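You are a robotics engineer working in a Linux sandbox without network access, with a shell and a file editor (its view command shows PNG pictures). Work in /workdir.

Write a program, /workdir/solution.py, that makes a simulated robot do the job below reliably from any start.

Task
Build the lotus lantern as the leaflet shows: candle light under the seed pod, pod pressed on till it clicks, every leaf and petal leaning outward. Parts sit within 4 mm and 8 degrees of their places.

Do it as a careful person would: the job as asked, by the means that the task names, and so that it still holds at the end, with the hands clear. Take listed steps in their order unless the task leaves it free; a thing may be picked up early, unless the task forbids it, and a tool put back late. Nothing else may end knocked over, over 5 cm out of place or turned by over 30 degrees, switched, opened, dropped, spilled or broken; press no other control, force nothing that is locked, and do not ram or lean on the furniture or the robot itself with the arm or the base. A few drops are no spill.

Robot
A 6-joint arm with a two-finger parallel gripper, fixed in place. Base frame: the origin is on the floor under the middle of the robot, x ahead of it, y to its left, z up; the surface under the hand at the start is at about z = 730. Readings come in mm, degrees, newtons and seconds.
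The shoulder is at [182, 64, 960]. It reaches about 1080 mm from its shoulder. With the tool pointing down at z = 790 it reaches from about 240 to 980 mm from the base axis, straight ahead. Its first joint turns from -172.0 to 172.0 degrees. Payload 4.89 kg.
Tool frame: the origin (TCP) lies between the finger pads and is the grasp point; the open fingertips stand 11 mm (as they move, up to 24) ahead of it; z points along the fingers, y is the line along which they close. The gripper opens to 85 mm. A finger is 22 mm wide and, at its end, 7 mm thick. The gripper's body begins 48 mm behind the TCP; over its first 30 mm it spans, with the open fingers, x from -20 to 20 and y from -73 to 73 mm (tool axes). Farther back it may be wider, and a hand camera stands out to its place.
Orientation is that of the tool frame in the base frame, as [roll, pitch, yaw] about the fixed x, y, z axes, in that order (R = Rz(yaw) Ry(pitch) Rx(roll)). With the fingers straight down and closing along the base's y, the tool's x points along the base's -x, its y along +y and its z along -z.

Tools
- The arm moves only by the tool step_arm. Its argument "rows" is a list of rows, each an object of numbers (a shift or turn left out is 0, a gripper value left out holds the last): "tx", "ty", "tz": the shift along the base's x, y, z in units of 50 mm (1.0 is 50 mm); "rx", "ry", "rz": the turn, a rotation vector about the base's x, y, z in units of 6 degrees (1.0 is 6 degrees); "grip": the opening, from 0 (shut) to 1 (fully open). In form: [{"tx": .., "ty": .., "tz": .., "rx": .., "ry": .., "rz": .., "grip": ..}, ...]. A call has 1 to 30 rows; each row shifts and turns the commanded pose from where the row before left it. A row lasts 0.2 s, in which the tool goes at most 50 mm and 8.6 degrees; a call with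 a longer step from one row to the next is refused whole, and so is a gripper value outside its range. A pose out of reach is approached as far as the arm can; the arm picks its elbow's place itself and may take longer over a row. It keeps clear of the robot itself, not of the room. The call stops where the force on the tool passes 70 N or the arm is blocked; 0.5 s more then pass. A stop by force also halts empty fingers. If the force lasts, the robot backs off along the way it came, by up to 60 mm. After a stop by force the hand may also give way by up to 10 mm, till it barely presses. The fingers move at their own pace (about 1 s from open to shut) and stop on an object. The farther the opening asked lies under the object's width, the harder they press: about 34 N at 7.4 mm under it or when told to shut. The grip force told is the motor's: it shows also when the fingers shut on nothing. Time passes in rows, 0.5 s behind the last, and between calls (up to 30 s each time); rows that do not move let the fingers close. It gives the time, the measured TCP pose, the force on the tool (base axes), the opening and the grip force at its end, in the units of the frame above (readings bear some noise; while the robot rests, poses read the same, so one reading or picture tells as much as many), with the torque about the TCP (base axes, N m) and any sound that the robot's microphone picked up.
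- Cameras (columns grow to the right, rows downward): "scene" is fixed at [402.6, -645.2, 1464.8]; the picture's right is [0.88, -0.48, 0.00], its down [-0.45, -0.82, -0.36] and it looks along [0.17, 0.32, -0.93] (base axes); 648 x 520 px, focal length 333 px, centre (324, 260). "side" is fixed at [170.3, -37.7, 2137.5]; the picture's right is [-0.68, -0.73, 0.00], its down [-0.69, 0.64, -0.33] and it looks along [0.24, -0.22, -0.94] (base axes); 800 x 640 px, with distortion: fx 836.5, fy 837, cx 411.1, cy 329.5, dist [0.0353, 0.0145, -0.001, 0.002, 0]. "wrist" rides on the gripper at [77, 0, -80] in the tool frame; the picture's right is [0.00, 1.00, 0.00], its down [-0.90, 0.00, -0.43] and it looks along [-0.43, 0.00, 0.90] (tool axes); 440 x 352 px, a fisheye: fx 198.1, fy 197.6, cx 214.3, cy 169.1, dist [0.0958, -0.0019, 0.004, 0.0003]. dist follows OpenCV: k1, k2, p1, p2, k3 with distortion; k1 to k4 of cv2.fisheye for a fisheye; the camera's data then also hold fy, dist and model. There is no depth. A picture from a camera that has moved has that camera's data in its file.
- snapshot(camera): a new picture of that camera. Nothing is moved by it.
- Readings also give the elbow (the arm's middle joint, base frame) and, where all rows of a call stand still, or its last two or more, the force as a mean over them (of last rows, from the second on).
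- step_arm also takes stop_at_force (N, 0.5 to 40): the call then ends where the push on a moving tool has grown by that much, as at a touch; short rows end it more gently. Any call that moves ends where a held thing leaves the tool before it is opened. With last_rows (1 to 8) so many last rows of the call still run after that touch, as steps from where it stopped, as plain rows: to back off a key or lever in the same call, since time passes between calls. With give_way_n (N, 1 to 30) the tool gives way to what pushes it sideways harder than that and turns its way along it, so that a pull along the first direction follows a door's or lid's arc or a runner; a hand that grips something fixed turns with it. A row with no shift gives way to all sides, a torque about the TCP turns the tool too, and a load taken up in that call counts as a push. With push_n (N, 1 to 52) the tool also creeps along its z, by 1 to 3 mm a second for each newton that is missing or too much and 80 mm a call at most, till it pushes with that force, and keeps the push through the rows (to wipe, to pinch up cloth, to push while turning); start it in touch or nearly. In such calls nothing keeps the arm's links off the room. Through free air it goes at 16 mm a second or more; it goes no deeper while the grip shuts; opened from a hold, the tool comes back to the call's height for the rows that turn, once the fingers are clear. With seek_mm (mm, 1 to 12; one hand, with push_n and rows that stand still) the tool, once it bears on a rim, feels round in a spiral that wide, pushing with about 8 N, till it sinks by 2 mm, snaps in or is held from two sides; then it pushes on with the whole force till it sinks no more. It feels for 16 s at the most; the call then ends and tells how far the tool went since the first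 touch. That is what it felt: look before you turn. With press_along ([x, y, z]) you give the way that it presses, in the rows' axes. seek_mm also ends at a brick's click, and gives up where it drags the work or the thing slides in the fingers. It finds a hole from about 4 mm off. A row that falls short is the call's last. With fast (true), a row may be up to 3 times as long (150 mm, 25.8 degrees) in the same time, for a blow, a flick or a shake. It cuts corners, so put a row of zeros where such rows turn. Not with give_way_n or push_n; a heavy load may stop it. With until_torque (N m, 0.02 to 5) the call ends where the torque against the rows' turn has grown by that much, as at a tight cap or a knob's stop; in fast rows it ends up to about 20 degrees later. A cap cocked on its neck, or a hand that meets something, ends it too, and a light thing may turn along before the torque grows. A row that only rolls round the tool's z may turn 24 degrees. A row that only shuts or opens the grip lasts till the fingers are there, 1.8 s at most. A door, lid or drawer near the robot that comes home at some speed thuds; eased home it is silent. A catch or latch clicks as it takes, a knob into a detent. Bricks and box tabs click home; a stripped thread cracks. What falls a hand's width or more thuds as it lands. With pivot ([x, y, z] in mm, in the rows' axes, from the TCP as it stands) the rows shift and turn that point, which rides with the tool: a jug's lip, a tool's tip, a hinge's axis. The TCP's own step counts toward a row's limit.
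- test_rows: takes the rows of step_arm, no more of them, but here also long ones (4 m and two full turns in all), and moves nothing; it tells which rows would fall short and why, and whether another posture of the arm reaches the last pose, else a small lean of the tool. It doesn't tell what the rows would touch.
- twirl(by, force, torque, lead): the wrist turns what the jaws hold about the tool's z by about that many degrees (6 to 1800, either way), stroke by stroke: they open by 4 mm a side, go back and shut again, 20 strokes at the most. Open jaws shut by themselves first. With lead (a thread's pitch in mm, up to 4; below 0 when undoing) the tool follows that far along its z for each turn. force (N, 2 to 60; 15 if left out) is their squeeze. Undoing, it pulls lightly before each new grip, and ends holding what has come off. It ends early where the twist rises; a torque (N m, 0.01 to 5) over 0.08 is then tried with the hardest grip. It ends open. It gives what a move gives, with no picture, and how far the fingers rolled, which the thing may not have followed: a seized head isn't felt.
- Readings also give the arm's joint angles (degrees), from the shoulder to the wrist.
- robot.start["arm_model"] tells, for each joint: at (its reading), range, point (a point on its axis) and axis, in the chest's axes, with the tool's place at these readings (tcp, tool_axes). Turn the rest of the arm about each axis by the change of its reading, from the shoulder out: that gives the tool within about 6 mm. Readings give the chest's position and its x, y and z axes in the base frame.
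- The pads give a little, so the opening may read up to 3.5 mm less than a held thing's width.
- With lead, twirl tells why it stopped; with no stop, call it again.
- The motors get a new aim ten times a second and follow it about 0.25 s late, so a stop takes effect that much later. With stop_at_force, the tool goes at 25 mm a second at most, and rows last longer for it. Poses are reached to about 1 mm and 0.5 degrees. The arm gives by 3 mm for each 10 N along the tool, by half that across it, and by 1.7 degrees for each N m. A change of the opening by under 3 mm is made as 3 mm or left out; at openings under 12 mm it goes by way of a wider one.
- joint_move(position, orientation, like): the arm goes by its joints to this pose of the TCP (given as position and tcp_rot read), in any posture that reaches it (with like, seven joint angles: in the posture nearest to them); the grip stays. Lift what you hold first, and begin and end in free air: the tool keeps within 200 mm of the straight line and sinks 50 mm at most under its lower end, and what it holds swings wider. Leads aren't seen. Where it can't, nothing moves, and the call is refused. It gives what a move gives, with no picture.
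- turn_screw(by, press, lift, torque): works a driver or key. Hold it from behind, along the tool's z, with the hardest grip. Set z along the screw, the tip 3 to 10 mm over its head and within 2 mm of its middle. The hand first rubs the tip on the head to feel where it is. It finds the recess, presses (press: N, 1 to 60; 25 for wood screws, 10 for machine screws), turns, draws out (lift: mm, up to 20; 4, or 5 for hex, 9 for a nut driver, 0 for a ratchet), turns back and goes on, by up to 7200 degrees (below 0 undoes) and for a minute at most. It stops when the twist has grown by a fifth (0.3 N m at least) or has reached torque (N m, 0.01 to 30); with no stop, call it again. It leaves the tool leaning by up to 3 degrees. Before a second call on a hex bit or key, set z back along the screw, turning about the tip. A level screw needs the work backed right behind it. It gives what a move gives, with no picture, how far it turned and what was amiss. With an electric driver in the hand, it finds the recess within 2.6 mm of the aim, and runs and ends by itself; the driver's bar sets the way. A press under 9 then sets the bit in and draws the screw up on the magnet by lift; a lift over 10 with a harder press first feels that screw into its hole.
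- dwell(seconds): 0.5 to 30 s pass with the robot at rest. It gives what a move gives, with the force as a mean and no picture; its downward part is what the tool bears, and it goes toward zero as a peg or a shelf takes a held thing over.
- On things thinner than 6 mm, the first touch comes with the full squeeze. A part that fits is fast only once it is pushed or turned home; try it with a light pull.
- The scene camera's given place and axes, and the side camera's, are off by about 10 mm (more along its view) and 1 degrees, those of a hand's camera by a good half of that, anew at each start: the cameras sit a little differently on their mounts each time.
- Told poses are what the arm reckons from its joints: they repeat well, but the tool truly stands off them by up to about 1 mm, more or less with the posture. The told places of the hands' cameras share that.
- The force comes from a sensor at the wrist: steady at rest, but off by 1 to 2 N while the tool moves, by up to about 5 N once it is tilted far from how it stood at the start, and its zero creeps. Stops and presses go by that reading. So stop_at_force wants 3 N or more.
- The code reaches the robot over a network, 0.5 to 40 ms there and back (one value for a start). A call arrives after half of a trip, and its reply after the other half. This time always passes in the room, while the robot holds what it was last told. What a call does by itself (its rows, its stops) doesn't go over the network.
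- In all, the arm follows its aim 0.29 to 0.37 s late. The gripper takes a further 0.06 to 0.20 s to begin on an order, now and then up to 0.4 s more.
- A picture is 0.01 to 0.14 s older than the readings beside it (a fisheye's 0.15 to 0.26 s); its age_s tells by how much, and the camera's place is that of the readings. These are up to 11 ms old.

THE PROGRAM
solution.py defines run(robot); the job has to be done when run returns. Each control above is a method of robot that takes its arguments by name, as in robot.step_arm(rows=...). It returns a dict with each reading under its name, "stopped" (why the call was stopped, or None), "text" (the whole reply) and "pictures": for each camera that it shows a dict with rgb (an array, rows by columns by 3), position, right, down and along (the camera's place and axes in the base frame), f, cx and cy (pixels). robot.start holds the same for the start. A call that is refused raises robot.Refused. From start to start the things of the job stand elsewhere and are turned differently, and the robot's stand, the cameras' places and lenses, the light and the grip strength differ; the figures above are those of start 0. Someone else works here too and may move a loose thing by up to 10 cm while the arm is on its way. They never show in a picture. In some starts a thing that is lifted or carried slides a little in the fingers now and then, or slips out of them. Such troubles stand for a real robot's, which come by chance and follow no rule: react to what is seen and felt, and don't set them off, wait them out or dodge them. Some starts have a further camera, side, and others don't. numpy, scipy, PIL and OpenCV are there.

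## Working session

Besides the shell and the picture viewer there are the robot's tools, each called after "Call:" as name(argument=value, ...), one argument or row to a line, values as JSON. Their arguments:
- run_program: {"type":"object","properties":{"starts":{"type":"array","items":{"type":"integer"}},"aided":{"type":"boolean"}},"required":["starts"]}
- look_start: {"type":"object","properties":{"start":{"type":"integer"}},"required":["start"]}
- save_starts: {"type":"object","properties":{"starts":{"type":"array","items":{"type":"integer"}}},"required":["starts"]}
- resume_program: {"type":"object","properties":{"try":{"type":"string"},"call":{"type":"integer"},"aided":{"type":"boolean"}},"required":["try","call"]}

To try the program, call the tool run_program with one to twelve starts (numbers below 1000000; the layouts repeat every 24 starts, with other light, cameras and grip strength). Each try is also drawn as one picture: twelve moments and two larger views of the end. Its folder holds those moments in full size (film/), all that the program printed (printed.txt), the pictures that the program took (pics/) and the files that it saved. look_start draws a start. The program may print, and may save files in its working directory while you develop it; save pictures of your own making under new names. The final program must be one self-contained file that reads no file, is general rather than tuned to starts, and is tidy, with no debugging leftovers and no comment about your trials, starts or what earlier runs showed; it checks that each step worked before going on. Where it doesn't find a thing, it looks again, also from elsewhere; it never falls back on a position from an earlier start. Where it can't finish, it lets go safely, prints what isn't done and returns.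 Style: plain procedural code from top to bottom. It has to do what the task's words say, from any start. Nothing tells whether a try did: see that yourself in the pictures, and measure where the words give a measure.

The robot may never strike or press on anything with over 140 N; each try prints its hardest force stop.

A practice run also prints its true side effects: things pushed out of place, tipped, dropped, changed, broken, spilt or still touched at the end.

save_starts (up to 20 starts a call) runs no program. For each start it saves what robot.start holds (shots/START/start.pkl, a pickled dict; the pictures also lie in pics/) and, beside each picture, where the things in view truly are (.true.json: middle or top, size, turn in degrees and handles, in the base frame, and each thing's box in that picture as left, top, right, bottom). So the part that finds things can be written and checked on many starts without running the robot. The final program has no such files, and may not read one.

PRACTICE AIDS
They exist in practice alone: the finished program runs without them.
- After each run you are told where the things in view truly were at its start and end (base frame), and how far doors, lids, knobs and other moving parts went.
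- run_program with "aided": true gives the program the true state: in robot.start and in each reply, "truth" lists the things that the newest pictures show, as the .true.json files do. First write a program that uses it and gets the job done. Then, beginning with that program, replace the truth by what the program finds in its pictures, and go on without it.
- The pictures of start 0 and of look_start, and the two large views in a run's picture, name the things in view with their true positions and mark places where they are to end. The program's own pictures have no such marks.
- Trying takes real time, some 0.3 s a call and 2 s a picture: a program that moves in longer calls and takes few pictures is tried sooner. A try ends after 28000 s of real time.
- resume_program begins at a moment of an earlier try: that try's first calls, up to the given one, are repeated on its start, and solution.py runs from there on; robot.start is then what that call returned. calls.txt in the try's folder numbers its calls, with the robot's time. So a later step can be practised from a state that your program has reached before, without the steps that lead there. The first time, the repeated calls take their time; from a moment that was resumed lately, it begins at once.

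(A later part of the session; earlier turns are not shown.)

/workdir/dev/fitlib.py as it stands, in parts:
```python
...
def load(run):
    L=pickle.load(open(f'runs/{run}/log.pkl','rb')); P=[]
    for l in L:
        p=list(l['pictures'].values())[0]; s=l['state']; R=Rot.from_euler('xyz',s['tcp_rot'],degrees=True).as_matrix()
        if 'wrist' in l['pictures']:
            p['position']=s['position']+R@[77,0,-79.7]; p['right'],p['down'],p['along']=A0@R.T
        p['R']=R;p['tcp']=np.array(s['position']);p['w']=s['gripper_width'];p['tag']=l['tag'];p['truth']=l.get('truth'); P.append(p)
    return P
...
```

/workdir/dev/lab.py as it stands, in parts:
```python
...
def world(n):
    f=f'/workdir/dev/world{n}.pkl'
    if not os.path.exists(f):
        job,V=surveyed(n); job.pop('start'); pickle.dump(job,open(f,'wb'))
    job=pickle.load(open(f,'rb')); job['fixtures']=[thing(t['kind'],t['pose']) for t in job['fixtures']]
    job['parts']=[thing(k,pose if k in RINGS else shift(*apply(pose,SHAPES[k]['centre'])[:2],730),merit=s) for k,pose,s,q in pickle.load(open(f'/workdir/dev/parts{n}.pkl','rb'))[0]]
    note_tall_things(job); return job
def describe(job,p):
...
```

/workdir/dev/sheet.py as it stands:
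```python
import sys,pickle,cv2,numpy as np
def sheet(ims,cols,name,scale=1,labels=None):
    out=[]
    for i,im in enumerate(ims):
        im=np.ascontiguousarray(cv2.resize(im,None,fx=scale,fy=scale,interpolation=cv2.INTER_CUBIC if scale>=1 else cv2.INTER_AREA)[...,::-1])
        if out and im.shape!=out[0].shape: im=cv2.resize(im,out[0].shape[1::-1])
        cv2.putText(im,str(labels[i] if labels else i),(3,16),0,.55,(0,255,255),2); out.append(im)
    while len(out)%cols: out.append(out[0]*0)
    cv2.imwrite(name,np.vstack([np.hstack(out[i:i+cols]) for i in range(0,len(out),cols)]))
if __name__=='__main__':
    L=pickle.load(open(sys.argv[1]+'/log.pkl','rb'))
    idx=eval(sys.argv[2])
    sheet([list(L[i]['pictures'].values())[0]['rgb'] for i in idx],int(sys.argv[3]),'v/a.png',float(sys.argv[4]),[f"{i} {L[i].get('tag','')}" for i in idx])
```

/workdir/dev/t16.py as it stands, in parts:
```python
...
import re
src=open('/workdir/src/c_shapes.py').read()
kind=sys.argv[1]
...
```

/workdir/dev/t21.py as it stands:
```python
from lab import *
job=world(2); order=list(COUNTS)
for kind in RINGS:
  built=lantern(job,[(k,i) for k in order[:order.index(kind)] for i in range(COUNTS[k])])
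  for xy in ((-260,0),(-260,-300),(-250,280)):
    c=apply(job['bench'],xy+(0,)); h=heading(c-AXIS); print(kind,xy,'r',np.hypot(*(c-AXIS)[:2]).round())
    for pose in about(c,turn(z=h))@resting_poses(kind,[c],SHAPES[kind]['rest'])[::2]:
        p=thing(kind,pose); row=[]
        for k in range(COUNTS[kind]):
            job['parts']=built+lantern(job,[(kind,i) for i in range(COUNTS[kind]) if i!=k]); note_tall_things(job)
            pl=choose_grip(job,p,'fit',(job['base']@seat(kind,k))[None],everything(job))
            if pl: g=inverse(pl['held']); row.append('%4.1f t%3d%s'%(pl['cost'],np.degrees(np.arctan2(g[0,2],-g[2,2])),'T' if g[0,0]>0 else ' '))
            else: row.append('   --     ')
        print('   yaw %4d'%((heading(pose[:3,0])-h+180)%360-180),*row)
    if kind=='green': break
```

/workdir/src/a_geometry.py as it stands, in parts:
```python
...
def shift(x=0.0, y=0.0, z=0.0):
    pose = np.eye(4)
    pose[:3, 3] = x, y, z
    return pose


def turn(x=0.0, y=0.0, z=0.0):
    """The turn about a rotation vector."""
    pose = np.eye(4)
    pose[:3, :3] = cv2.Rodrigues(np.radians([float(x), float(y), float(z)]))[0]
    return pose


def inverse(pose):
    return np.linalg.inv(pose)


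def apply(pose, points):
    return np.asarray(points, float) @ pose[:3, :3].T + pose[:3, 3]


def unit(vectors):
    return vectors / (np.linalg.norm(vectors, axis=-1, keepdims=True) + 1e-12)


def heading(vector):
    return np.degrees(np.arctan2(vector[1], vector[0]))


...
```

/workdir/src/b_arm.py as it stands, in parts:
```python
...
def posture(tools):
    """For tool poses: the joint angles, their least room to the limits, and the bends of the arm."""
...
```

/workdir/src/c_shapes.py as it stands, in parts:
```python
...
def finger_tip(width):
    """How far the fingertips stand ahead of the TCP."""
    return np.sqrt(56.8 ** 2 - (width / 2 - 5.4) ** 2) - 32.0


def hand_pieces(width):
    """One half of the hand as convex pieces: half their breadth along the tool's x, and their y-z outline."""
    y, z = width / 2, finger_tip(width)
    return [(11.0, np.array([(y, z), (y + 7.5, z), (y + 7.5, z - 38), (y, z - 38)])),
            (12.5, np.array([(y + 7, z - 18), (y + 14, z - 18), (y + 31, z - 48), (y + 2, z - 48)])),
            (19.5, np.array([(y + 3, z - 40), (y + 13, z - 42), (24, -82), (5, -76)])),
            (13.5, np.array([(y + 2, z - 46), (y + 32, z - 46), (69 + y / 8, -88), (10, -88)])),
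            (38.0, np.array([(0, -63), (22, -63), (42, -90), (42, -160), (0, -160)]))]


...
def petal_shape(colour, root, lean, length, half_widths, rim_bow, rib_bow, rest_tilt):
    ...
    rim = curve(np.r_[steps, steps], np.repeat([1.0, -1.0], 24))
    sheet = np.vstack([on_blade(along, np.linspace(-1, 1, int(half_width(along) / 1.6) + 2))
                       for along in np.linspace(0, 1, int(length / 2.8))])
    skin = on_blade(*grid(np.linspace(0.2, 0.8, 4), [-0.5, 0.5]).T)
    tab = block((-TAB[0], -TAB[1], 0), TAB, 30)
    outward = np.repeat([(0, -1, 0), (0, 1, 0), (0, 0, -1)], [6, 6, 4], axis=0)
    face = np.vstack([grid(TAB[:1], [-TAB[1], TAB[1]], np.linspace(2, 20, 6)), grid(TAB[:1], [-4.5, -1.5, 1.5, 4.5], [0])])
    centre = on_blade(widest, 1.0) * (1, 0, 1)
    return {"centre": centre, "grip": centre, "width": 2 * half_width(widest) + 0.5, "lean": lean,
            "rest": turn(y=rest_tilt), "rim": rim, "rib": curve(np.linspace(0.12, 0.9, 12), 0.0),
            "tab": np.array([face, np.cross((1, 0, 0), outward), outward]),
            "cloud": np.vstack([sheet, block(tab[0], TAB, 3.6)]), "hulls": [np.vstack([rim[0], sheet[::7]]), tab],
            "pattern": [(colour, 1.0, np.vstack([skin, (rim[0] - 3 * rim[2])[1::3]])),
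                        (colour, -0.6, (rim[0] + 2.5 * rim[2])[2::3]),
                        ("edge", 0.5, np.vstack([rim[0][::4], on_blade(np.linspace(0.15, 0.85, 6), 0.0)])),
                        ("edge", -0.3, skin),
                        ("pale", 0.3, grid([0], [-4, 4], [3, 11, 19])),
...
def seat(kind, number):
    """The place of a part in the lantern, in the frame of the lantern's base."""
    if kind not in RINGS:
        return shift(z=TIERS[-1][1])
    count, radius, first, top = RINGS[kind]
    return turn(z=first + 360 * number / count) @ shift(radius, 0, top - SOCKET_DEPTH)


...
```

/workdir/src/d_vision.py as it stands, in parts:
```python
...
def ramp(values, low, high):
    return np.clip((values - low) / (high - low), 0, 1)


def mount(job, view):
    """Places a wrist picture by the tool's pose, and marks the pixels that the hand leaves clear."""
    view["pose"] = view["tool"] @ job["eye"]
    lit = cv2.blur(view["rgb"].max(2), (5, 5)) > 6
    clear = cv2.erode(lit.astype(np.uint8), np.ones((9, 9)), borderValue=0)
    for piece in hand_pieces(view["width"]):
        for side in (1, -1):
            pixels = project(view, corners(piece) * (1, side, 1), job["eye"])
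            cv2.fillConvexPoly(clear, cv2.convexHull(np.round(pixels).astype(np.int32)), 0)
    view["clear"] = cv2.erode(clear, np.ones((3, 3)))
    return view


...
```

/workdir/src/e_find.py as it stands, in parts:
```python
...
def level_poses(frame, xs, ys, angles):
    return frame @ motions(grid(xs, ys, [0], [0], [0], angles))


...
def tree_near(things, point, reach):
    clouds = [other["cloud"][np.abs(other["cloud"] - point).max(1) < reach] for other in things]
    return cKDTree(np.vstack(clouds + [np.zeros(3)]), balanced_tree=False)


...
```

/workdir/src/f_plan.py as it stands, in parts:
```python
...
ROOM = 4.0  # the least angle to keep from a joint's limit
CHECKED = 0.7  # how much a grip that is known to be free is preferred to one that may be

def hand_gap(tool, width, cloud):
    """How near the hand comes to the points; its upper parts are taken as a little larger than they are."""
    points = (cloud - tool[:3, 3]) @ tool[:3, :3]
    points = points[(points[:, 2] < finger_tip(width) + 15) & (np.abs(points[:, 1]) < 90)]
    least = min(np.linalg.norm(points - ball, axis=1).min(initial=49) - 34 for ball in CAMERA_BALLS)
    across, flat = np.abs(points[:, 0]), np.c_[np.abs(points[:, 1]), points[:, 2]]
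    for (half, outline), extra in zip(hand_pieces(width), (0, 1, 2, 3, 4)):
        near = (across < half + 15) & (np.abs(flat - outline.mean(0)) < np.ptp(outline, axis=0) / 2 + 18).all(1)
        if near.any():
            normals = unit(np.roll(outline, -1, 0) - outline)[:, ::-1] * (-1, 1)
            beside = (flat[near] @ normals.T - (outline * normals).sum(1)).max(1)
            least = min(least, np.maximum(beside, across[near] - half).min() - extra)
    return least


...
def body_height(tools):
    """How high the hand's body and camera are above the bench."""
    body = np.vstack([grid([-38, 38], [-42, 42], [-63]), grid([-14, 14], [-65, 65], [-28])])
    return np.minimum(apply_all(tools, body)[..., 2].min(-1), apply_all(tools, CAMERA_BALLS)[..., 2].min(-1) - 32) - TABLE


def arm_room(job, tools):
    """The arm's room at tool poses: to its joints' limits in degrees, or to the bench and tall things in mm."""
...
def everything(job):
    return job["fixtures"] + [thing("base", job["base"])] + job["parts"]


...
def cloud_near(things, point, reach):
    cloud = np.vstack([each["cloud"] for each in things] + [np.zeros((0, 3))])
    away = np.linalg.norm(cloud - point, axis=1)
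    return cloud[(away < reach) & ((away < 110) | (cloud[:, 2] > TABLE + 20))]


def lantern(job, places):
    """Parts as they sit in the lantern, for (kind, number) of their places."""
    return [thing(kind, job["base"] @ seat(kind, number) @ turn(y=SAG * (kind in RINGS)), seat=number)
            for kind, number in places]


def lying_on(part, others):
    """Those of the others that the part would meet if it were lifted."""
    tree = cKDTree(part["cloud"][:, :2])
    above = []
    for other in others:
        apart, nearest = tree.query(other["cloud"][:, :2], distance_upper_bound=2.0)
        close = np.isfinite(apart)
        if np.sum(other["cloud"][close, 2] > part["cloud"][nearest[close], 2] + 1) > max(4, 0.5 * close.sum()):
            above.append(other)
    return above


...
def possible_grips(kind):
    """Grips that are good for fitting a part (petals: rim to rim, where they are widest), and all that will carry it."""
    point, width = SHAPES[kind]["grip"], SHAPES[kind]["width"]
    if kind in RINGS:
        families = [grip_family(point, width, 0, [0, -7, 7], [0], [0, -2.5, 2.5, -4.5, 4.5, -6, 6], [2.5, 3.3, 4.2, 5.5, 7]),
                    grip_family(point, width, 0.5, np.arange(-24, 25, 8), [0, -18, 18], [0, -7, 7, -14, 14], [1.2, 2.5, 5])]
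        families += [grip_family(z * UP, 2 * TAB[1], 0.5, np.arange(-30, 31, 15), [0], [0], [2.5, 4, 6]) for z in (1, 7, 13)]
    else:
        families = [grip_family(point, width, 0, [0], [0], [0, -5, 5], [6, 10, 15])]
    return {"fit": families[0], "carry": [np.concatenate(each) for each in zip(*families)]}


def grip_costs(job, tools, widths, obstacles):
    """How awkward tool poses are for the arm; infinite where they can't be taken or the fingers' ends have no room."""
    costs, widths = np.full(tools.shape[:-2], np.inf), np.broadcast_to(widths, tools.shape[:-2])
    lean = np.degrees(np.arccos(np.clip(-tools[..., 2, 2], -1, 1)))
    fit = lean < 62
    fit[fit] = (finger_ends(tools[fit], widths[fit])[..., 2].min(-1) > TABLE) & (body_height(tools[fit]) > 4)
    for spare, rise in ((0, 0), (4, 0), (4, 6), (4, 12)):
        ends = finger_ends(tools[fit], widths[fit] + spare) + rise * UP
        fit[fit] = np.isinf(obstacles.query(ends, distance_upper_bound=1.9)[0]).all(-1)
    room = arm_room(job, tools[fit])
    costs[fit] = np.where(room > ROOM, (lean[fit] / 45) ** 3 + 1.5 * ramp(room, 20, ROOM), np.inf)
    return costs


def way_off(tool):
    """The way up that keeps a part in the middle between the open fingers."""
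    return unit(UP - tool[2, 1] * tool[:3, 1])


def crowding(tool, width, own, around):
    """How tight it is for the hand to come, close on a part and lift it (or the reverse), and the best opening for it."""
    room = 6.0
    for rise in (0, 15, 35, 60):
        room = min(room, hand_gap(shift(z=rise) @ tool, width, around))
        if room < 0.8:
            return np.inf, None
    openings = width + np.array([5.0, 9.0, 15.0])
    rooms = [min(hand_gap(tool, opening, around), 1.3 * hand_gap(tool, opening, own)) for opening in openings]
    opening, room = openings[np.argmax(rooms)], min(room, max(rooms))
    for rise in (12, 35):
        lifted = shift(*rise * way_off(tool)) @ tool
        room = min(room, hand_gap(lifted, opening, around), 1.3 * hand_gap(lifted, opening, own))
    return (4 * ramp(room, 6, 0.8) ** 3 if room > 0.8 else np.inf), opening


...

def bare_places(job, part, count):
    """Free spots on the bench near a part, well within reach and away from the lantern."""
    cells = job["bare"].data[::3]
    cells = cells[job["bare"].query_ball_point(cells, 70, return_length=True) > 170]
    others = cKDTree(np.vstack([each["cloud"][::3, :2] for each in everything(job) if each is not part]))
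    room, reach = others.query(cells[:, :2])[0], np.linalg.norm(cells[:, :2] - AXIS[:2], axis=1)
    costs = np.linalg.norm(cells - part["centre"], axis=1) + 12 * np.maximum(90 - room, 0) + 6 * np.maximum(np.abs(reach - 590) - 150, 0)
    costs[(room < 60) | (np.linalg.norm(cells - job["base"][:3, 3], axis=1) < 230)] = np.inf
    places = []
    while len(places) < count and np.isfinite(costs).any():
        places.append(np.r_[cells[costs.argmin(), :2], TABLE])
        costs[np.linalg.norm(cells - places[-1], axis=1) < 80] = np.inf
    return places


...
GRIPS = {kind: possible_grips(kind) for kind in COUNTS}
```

```bash
cd /workdir && sed -i "s/    note_tall_things(job); return job/    job['failed']=[]; note_tall_things(job); return job/" dev/lab.py; time python3 dev/t21.py
```

```text
green (-260, 0) r 593.0
   yaw    0  1.3 t 11   1.7 t 11   1.3 t 11   1.3 t 11 
   yaw   60  1.3 t 11   1.6 t 20T  1.3 t 11   1.3 t 11 
   yaw  120  1.3 t 11   1.6 t 20T  1.3 t 11   1.3 t 11 
   yaw -180  1.7 t 27T  1.7 t 27T  1.7 t 27T  2.3 t 27T
   yaw -120  1.3 t 11   1.6 t 20T  1.3 t 11   1.3 t 11 
   yaw  -60  1.3 t 11   1.6 t 20T  1.3 t 11   1.3 t 11 
pink (-260, 0) r 593.0
   yaw    0  6.2 t 11   6.2 t 11   6.2 t 11     --       6.2 t 11   6.2 t 11   6.2 t 11   6.2 t 11 
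   yaw   60 11.3 t 44T 11.6 t 44T 11.7 t 44T    --       8.1 t 20  11.6 t 44T 11.3 t 44T    --     
   yaw  120  7.4 t 11   7.4 t 11   7.4 t 11   9.0 t 20T  7.4 t 11   7.4 t 11   7.4 t 11   7.4 t 11 
   yaw -180 11.3 t 44T 11.7 t 44T 11.3 t 44T    --       8.9 t 44T 11.6 t 44T 11.3 t 44T    --     
   yaw -120  6.2 t 11   6.2 t 11   6.2 t 11   8.5 t 20T  6.2 t 11   6.2 t 11   6.2 t 11   6.2 t 11 
   yaw  -60  6.2 t 11   6.2 t 11   6.2 t 11   8.5 t 20T  6.2 t 11   6.2 t 11   6.2 t 11   6.2 t 11 
pink (-260, -300) r 835.0
   yaw    0    --         --         --         --         --         --         --         --     
   yaw   60 11.3 t 44T 11.6 t 44T 11.7 t 44T    --       8.9 t 44T 11.6 t 44T 11.3 t 44T    --     
   yaw  120  6.2 t 11   6.2 t 11   6.2 t 11   8.5 t 20T  6.2 t 11   6.2 t 11   6.2 t 11   6.2 t 11 
   yaw -180  9.0 t 20T  9.0 t 20T  9.0 t 20T  9.0 t 20T  8.9 t 44T  9.0 t 20T  9.0 t 20T    --     
   yaw -120  6.2 t 11   6.2 t 11   6.2 t 11   8.5 t 20T  6.2 t 11   6.2 t 11   6.2 t 11   6.2 t 11 
   yaw  -59 11.3 t 44T 11.6 t 44T 11.7 t 44T    --       8.9 t 44T 11.6 t 44T 11.3 t 44T    --     
pink (-250, 280) r 447.0
   yaw    0  6.2 t 11   6.2 t 11   6.2 t 11     --       6.2 t 11   6.2 t 11   6.2 t 11   6.2 t 11 
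   yaw   60 11.3 t 44T 11.6 t 44T 11.7 t 44T    --       8.9 t 44T 11.6 t 44T 11.3 t 44T    --     
   yaw  120 12.0 t 44T 12.3 t 44T 12.4 t 44T    --       9.6 t 44T 12.3 t 44T 12.4 t 44T    --     
   yaw -180 11.0 t 44T 11.0 t 44T 11.8 t 44T    --       9.8 t 44T 11.0 t 44T 11.4 t 44T    --     
   yaw -120  7.3 t 11   7.3 t 11   7.3 t 11   9.5 t 20T  7.3 t 11   7.3 t 11   7.3 t 11   7.3 t 11 
   yaw  -59  6.2 t 11   6.2 t 11   6.2 t 11   8.9 t 20T  6.2 t 11   6.2 t 11   6.2 t 11   6.2 t 11 
white (-260, 0) r 593.0
   yaw    0    --         --         --         --         --         --     
   yaw   60    --         --         --         --         --         --     
   yaw  120    --         --         --         --         --         --     
   yaw -180    --         --         --         --         --         --     
   yaw -120    --         --         --         --         --         --     
   yaw  -60    --         --         --         --         --         --     
white (-260, -300) r 835.0
   yaw    0    --         --         --         --         --         --     
   yaw   60    --         --         --         --         --         --     
   yaw  120    --         --         --         --         --         --     
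   yaw -180    --         --         --         --         --         --     
   yaw -120    --         --         --         --         --         --     
   yaw  -59    --         --         --         --         --         --     
white (-250, 280) r 447.0
   yaw    0    --         --         --         --         --         --     
   yaw   60    --         --         --         --         --         --     
   yaw  120    --         --         --         --         --         --     
   yaw -180    --         --         --         --         --         --     
   yaw -120    --         --         --         --         --         --     
   yaw  -59    --         --         --         --         --         --     
real	1m9.299s
user	1m8.980s
sys	0m0.076s
```

```bash
cd /workdir && cat > dev/t22.py <<'E'
from lab import *
job=world(2); order=list(COUNTS)
def gaps(tool,width,cloud):
    points=(cloud-tool[:3,3])@tool[:3,:3]; across,flat=np.abs(points[:,0]),np.c_[np.abs(points[:,1]),points[:,2]]; o=[]
    for half,outline in hand_pieces(width):
        normals=unit(np.roll(outline,-1,0)-outline)[:,::-1]*(-1,1); b=(flat@normals.T-(outline*normals).sum(1)).max(1); o.append(np.maximum(b,across-half).min())
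    return o+[min(np.linalg.norm(points*(s,1,1)-b,axis=1).min()-28 for b in CAMERA_BALLS) for s in (1,-1)]
for kind in ('pink','white'):
    built=lantern(job,[(k,i) for k in order[:order.index(kind)] for i in range(COUNTS[k])]+[(kind,i) for i in range(1,COUNTS[kind])]); cloud=np.vstack([b['cloud'] for b in built]); S=SHAPES[kind]
    for tau in range(0,81,8):
        row=[]
        for off,d in ((3,4),(6,5)):
            T=job['base']@seat(kind,0)@shift(*S['grip'])@turn(y=180-tau)@shift(off,0,d-finger_tip(S['width']))
            row.append(np.round(gaps(T,S['width']+4,cloud),1))
        print(kind,tau,*row)
E
python3 dev/t22.py; python3 - <<'E'
import sys; sys.path.insert(0,'/workdir/dev')
from lab import *
L=pickle.load(open('/workdir/runs/006_start144/log.pkl','rb')); print([(i,l['tag']) for i,l in enumerate(L)])
i=[i for i,l in enumerate(L) if l['tag']=='lift'][-1]
sheet([L[i]['pictures']['wrist']['rgb'][130:,60:380]],1,'/workdir/v/a.png',4)
E
```

```text
pink 0 [ 1.6  6.7 18.1 12.5 61.8 62.8 95. ] [ 0.6  6.1 17.2 12.4 60.8 61.8 93.2]
pink 8 [ 0.9  7.1 18.7 12.7 49.  49.9 94.1] [ 0.6  6.3 18.  12.5 47.7 48.5 92.4]
pink 16 [ 0.6  7.7 18.4 12.9 38.4 35.7 93.8] [ 0.5  6.7 18.6 12.7 37.  34.4 92.2]
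pink 24 [ 0.3  8.3 20.1 14.7 29.  22.4 94.1] [-0.6  7.4 19.1 13.7 27.4 21.4 92.6]
pink 32 [-0.6  8.8 19.4 16.7 20.4 11.4 87.5] [-1.3  8.2 16.6 16.1 18.7 11.1 84.5]
pink 40 [-1.6  9.4 13.5 17.2 12.   5.4 78.9] [-1.6  8.9 11.5 16.5 10.1  6.3 76. ]
pink 48 [-1.5  9.8  7.3 12.8  3.8  4.1 70.6] [-1.6  8.6  5.1 11.1  1.7  1.  67.7]
pink 56 [ -1.6   7.1   0.7   6.7  -5.  -11.7  61.3] [ -1.9   6.3  -1.    5.   -7.  -14.7  58.2]
pink 64 [ -1.6   5.   -5.3   0.5 -14.1 -26.7  49.9] [ -2.4   4.   -7.6  -1.5 -14.7 -27.   46.8]
pink 72 [ -1.6   2.9  -8.9  -5.3 -15.7 -22.3  36.7] [ -2.6   1.5  -8.7  -5.7 -15.7 -22.4  33.5]
pink 80 [ -1.6   1.5  -8.9  -5.5 -15.7 -20.9  22.5] [ -2.6  -0.6  -8.6  -5.8 -15.7 -20.6  19.3]
white 0 [ 1.7  1.1 10.7  1.7 49.7 46.1 66.7] [ 1.7  0.6 10.4  0.7 49.1 44.2 65.3]
white 8 [ 1.7  0.5 10.6 -0.2 43.2 29.8 74.6] [ 1.5 -0.   9.6 -1.2 42.6 28.  73.3]
white 16 [ 1.5  0.1 10.3 -1.2 37.  14.1 81.1] [ 0.7 -0.4  9.3 -1.7 36.4 12.6 79. ]
white 24 [ 0.7  0.1 10.6 -1.4 31.3  0.7 78.2] [ 0.7 -0.4  9.6 -1.8 30.7 -0.  76.2]
white 32 [ 0.7  0.5 10.7 -1.  26.1 -5.6 76.3] [-0.2  0.9 10.  -0.1 25.5 -4.4 74.4]
white 40 [-0.2  2.2  7.8  0.7 16.9 -5.7 75.4] [-0.8  2.4  6.4  1.4 13.9 -7.2 73.6]
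white 48 [ -0.2   3.4   5.3   2.3   2.1 -13.6  63.3] [ -1.1   3.    3.8   2.4  -0.3 -16.4  60.2]
white 56 [ -0.2   4.2   1.9  -6.5  -7.  -24.9  47.2] [ -1.1   3.7   1.   -9.5  -9.  -27.6  44.1]
white 64 [ -0.2   2.9  -0.1 -12.3 -14.2 -19.8  30.8] [ -1.1   2.5  -0.4 -12.9 -15.6 -17.4  27.7]
white 72 [ -0.2   2.3  -0.9 -12.9 -16.8 -23.5  14.6] [ -1.1   0.9  -1.3 -12.9 -17.  -26.2  11.5]
white 80 [ -0.6   0.3  -3.3 -13.  -21.  -24.4  -0.8] [ -1.1  -1.4  -4.  -13.5 -21.  -24.4  -4. ]
[(0, 'pre'), (1, 'shut'), (2, 'lift'), (3, 'turned'), (4, 'z-0.5'), (5, 'z-2'), (6, 'z-3.5'), (7, 'z-5'), (8, 'pre'), (9, 'shut'), (10, 'lift'), (11, 'turned'), (12, 'z-0.5'), (13, 'z-2'), (14, 'z-3.5'), (15, 'z-5'), (16, 'pre'), (17, 'shut'), (18, 'lift'), (19, 'turned'), (20, 'z-0.5'), (21, 'z-2'), (22, 'z-3.5'), (23, 'z-5')]
```

View /workdir/v/a.png

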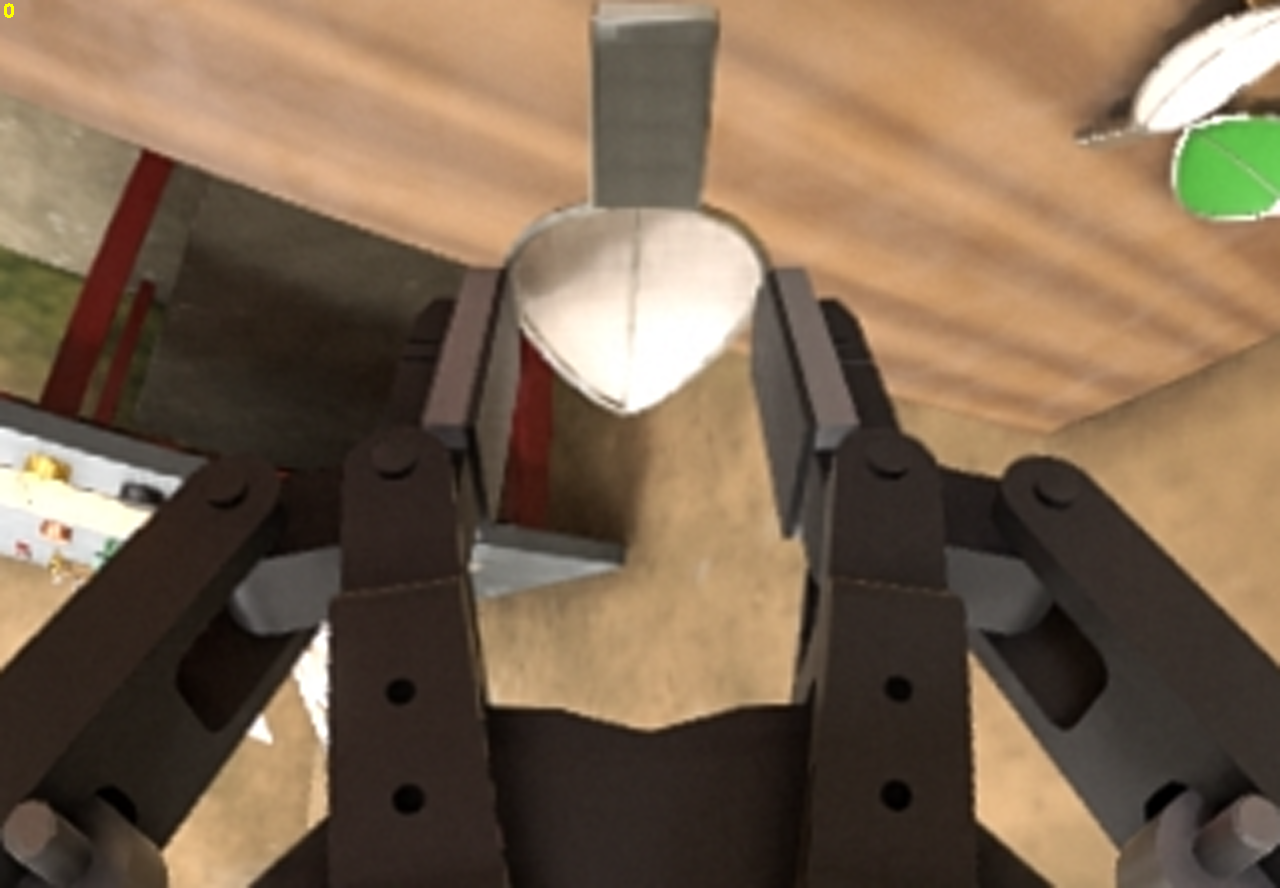

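```bash
cd /workdir && python3 - <<'E'
s=open('src/c_shapes.py').read()
s=s.replace("(12.5, np.array([(y + 7, z - 18), (y + 14, z - 18), (y + 31, z - 48), (y + 2, z - 48)]))","(10.5, np.array([(y + 7, z - 18), (y + 13, z - 18), (y + 29.5, z - 48), (y + 2, z - 48)]))")
s=s.replace("(13.5, np.array([(y + 2, z - 46), (y + 32, z - 46), (69 + y / 8, -88), (10, -88)]))","(13.5, np.array([(y + 2, z - 45), (y + 27, z - 45), (y + 32, z - 50), (69 + y / 8, -84), (10, -88)]))")
s=s.replace('"width": 2 * half_width(widest) + 0.5','"width": 2 * half_width(widest) + 0.2')
open('src/c_shapes.py','w').write(s)
s=open('src/f_plan.py').read()
s=s.replace("(0, 1, 2, 3, 4)","(0, 0, 1.5, 0, 3)").replace("((0, 0), (4, 0), (4, 6), (4, 12))","((1, 0), (2, 5), (2, 11))").replace("distance_upper_bound=1.9","distance_upper_bound=1.7")
s=s.replace("np.array([5.0, 9.0, 15.0])","np.array([3.5, 6.0, 10.0, 15.0])").replace("min(hand_gap(tool, opening, around), 1.3 * hand_gap(tool, opening, own))","min(hand_gap(tool, opening, around) + 1.2, 1.2 * hand_gap(tool, opening, own))").replace("hand_gap(lifted, opening, around), 1.3 * hand_gap","hand_gap(lifted, opening, around) + 1.2, 1.2 * hand_gap")
s=s.replace("[0, -2.5, 2.5, -4.5, 4.5, -6, 6]","[0, -2, 2, -4, 4, -5.5, 5.5, -7, 7]").replace("4 * ramp(room, 6, 0.8) ** 3","5 * ramp(room, 5, 0.8) ** 3")
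open('src/f_plan.py','w').write(s)
s=open('src/d_vision.py').read()
s=s.replace("view[\"clear\"] = cv2.erode(clear, np.ones((3, 3)))","view[\"clear\"] = cv2.erode(clear, np.ones((5, 5)))")
open('src/d_vision.py','w').write(s)
E
sed -i 's/for xy in ((-260,0),(-260,-300),(-250,280))/for xy in ((-260,0),)/' dev/t21.py; time python3 dev/t21.py
```

```text
green (-260, 0) r 593.0
   yaw    0  1.3 t 11   1.7 t 11   1.3 t 11   1.3 t 11 
   yaw   60  1.3 t 11   1.6 t 20T  1.3 t 11   1.3 t 11 
   yaw  120  1.3 t 11   1.6 t 20T  1.3 t 11   1.3 t 11 
   yaw -180  1.7 t 27T  1.7 t 27T  1.7 t 27T  2.3 t 27T
   yaw -120  1.3 t 11   1.6 t 20T  1.3 t 11   1.3 t 11 
   yaw  -60  1.3 t 11   1.6 t 20T  1.3 t 11   1.3 t 11 
pink (-260, 0) r 593.0
   yaw    0  5.3 t 11   5.3 t 11   5.3 t 11     --       5.3 t 11   5.3 t 11   5.3 t 11   5.3 t 11 
   yaw   60  5.1 t 44T  5.1 t 44T  5.1 t 44T  5.9 t 36T  5.5 t 44T  5.1 t 44T  5.1 t 44T 10.7 t 27 
   yaw  120  5.1 t 44T  5.1 t 44T  5.1 t 44T  5.9 t 36T  5.5 t 44T  5.1 t 44T  5.1 t 44T  6.6 t 11 
   yaw -180  5.1 t 44T  5.1 t 44T  5.1 t 44T  6.4 t 36T  5.5 t 44T  5.1 t 44T  5.1 t 44T 11.3 t 36 
   yaw -120  5.1 t 44T  5.1 t 44T  5.1 t 44T  5.9 t 36T  5.3 t 11   5.1 t 44T  5.1 t 44T  5.3 t 11 
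   yaw  -60  5.1 t 44T  5.1 t 44T  5.1 t 44T  5.9 t 36T  5.2 t  4   5.1 t 44T  5.1 t 44T  5.2 t  4 
white (-260, 0) r 593.0
   yaw    0  7.2 t 20   7.2 t 20     --       7.2 t 20   7.2 t 20   7.2 t 20 
   yaw   60    --         --         --         --         --         --     
   yaw  120  6.8 t 36T  6.8 t 36T    --       6.8 t 36T  6.8 t 36T    --     
   yaw -180    --         --         --         --         --         --     
   yaw -120  6.5 t 36T  6.5 t 36T    --       6.5 t 36T  6.5 t 36T  6.7 t 20 
   yaw  -60  6.5 t 36T  6.5 t 36T    --       6.5 t 36T  6.5 t 36T  6.5 t 20 
real	0m25.043s
user	0m24.742s
sys	0m0.187s
```

```bash
cd /workdir && python3 - <<'E'
import pickle
s=pickle.load(open('shots/0/start.pkl','rb')); print([j['range'] for j in s['arm_model']['joints']] if 'joints' in s['arm_model'] else s['arm_model'])
s=open('src/f_plan.py').read()
a=s.index("def crowding"); b=s.index("def bare_places")
s=s[:a]+'''def hand_room(tool, width, own, around):
    """The room for the hand to come, close on a part and lift it (or the reverse), and the best opening for that."""
    room = 5.0
    for rise in (0, 15, 35, 60):
        room = min(room, hand_gap(shift(z=rise) @ tool, width, around))
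        if room < TIGHT:
            return room, None
    openings = width + np.array([3.5, 6.0, 10.0, 15.0])
    rooms = [min(hand_gap(tool, opening, around) + 1.2, 1.2 * hand_gap(tool, opening, own)) for opening in openings]
    opening, room = openings[np.argmax(rooms)], min(room, max(rooms))
    for rise in (12, 35):
        lifted = shift(*rise * way_off(tool)) @ tool
        room = min(room, hand_gap(lifted, opening, around) + 1.2, 1.2 * hand_gap(lifted, opening, own))
    return room, opening


def crowding(room):
    return np.where(room < TIGHT, np.inf, 5 * ramp(room, 5, TIGHT) ** 3)


def apart(tools, tool):
    """About how far the hand's parts lie from each other in two poses."""
    return np.linalg.norm((tools - tool)[..., :3, :] * (40, 40, 40, 1), axis=(-1, -2))


def choose_grip(job, part, purpose, goals, around):
    """The best way to take a part that also lets it be set down at one of the goal poses, or None."""
    kind, poses = part["kind"], part["pose"][None]
    around = [each for each in around if each is not part]
    if not len(goals) or lying_on(part, [each for each in around if each["kind"] in COUNTS]):
        return None
    if kind not in RINGS:
        spins = np.arange(0, 180, 15) if abs(poses[0, 2, 2]) > 0.95 else [heading(poses[0, 2])]
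        poses = level_poses(poses[0], [0], [0], spins)
    grips, widths, poor = GRIPS[kind][purpose]
    takes = poses[:, None] @ grips
    take_costs = grip_costs(job, takes, widths, tree_near(around, part["centre"], 100)) + poor
    usable = np.argsort(take_costs.min(0))[:min(1000, np.isfinite(take_costs).any(0).sum())]
    if not len(usable):
        return None
    grips, widths, tools = grips[usable], widths[usable], (takes[:, usable], goals[:, None] @ grips[usable])
    costs = (take_costs[:, usable] + sum(3 * (apart(tools[0], failed) < 15) for failed in job["failed"]),
             grip_costs(job, tools[1], widths, tree_near(around, goals[0, :3, 3], 230)))
    # The room at both ends is worked out only for the grips that still look best; it also tells about their neighbours.
    extras, openings, clouds = [np.zeros_like(cost) for cost in costs], ({}, {}), {}
    while len(openings[0]) + len(openings[1]) < 700:
        sums = costs[0] + extras[0], costs[1] + extras[1]
        totals = sums[0].min(0) + sums[1].min(0)
        grip = totals.argmin()
        if np.isinf(totals[grip]):
            break
        ends = [(each[:, grip].argmin(), grip) for each in sums]
        if ends[0] in openings[0] and ends[1] in openings[1]:
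            return {"tool": tools[0][ends[0]], "width": widths[grip], "opening": openings[0][ends[0]],
                    "held": inverse(grips[grip]), "purpose": purpose, "cost": totals[grip]}
        end = int(ends[0] in openings[0])
        row, tool = ends[end][0], tools[end][ends[end]]
        if (end, row) not in clouds:
            own = apply((poses, goals)[end][row], SHAPES[kind]["cloud"])
            clouds[end, row] = own, cloud_near(around, tool[:3, 3], 210)
        room, openings[end][ends[end]] = hand_room(tool, widths[grip], *clouds[end, row])
        similar = crowding(room + 0.3 * (apart(tools[end][row], tool) + np.abs(widths - widths[grip])))
        similar[[other for at, other in openings[end] if at == row and other != grip]] = 0
        extras[end][row] = np.maximum(extras[end][row], similar)
    return None


def choose_goal(job, goals, extras=0.0):
    """The goal pose at which the part in the hand is best set down, with the opening to let it go, or None."""
    kind, held = job["load"]
    tools, around, best = goals @ inverse(held), everything(job), (np.inf, None)
    room = arm_room(job, tools)
    costs = extras + np.where((room > ROOM - 2) & (body_height(tools) > 0), 1.5 * ramp(room, 20, ROOM), np.inf)
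    costs += np.linalg.norm(goals[:, :3, 3] - job["tool"][:3, 3], axis=1) / 150
    costs += np.abs(posture(tools)[0][:, 5] - posture(job["tool"])[0][5]) / 400
    for number in np.argsort(costs):
        if costs[number] < best[0]:
            clouds = apply(goals[number], SHAPES[kind]["cloud"]), cloud_near(around, tools[number, :3, 3], 210)
            room, opening = hand_room(tools[number], job["width"], *clouds)
            if costs[number] + crowding(room + 1.2) < best[0]:
                best = costs[number] + crowding(room + 1.2), (number, opening or job["width"] + 3.5)
    return best[1]


'''+s[b:]
s=s.replace("CHECKED = 0.7  # how much a grip that is known to be free is preferred to one that may be","TIGHT = 0.8  # the least room for the fingers")
s=s.replace("        apart, nearest = tree.query","        away, nearest = tree.query").replace("np.isfinite(apart)","np.isfinite(away)")
open('src/f_plan.py','w').write(s)
E
time python3 dev/t21.py | tail -14
```

```text
{'at': [-62.54, 0.28, 0.0, 102.89, 103.19, 90.0, -62.53], 'range': [[-170.0, 170.0], [-95.0, 112.0], [0.0, 0.0], [2.0, 164.0], [-66.0, 273.0], [-170.0, 170.0], [-175.0, 175.0]], 'point': [[60.0, 0.0, 0.0], [182.4, 63.6, 0.0], [182.4, 63.6, 0.0], [67.2, 1.4, 425.0], [243.2, -337.3, 335.6], [355.9, -278.7, 335.6], [402.0, -367.5, 235.7]], 'axis': [[0.0, 0.0, 1.0], [0.8873, 0.4612, 0.0], [0.0, 0.0, 0.0], [0.8873, 0.4612, 0.0], [-0.8873, -0.4612, 0.0], [-0.4612, 0.8873, -0.0002], [0.0001, -0.0002, -1.0]], 'slides': [False, False, False, False, False, False, False], 'tcp': [402.0, -367.5, 93.6], 'tool_axes': [[-1.0, 0.0001, -0.0001], [0.0001, 1.0, -0.0001], [0.0001, -0.0002, -1.0]]}
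pink (-260, 0) r 593.0
   yaw    0  5.3 t 11   5.3 t 11   5.3 t 11     --       5.3 t 11   5.3 t 11   5.3 t 11   5.3 t 11 
   yaw   60  5.5 t 36T  5.5 t 36T  5.6 t 36T  5.5 t 36T  5.1 t 44T  5.5 t 36T  4.7 t 44T  8.2 t 27 
   yaw  120  5.5 t 36T  5.5 t 36T  5.6 t 36T  5.5 t 36T  5.1 t 44T  5.5 t 36T  4.7 t 44T  6.2 t 20 
   yaw -180  6.0 t 36T  6.0 t 36T  6.1 t 36T  6.0 t 36T  5.1 t 44T  6.0 t 36T  4.7 t 44T    --     
   yaw -120  5.3 t 11   5.3 t 11   5.3 t 11   5.5 t 36T  5.1 t 44T  5.3 t 11   4.7 t 44T  5.3 t 11 
   yaw  -60  5.2 t  4   5.2 t  4   5.2 t  4   5.5 t 36T  5.1 t 44T  5.2 t  4   4.7 t 44T  5.2 t  4 
white (-260, 0) r 593.0
   yaw    0    --         --         --         --         --         --     
   yaw   60    --         --         --         --         --         --     
   yaw  120  7.7 t 36T  7.7 t 36T    --       7.7 t 36T  7.7 t 36T    --     
   yaw -180    --         --         --         --         --         --     
   yaw -120  7.3 t 36T  7.3 t 36T    --       7.3 t 36T  7.3 t 36T    --     
   yaw  -60  7.3 t 36T  7.3 t 36T    --       7.3 t 36T  7.3 t 36T    --     
real	0m13.152s
user	0m13.078s
sys	0m0.069s
```

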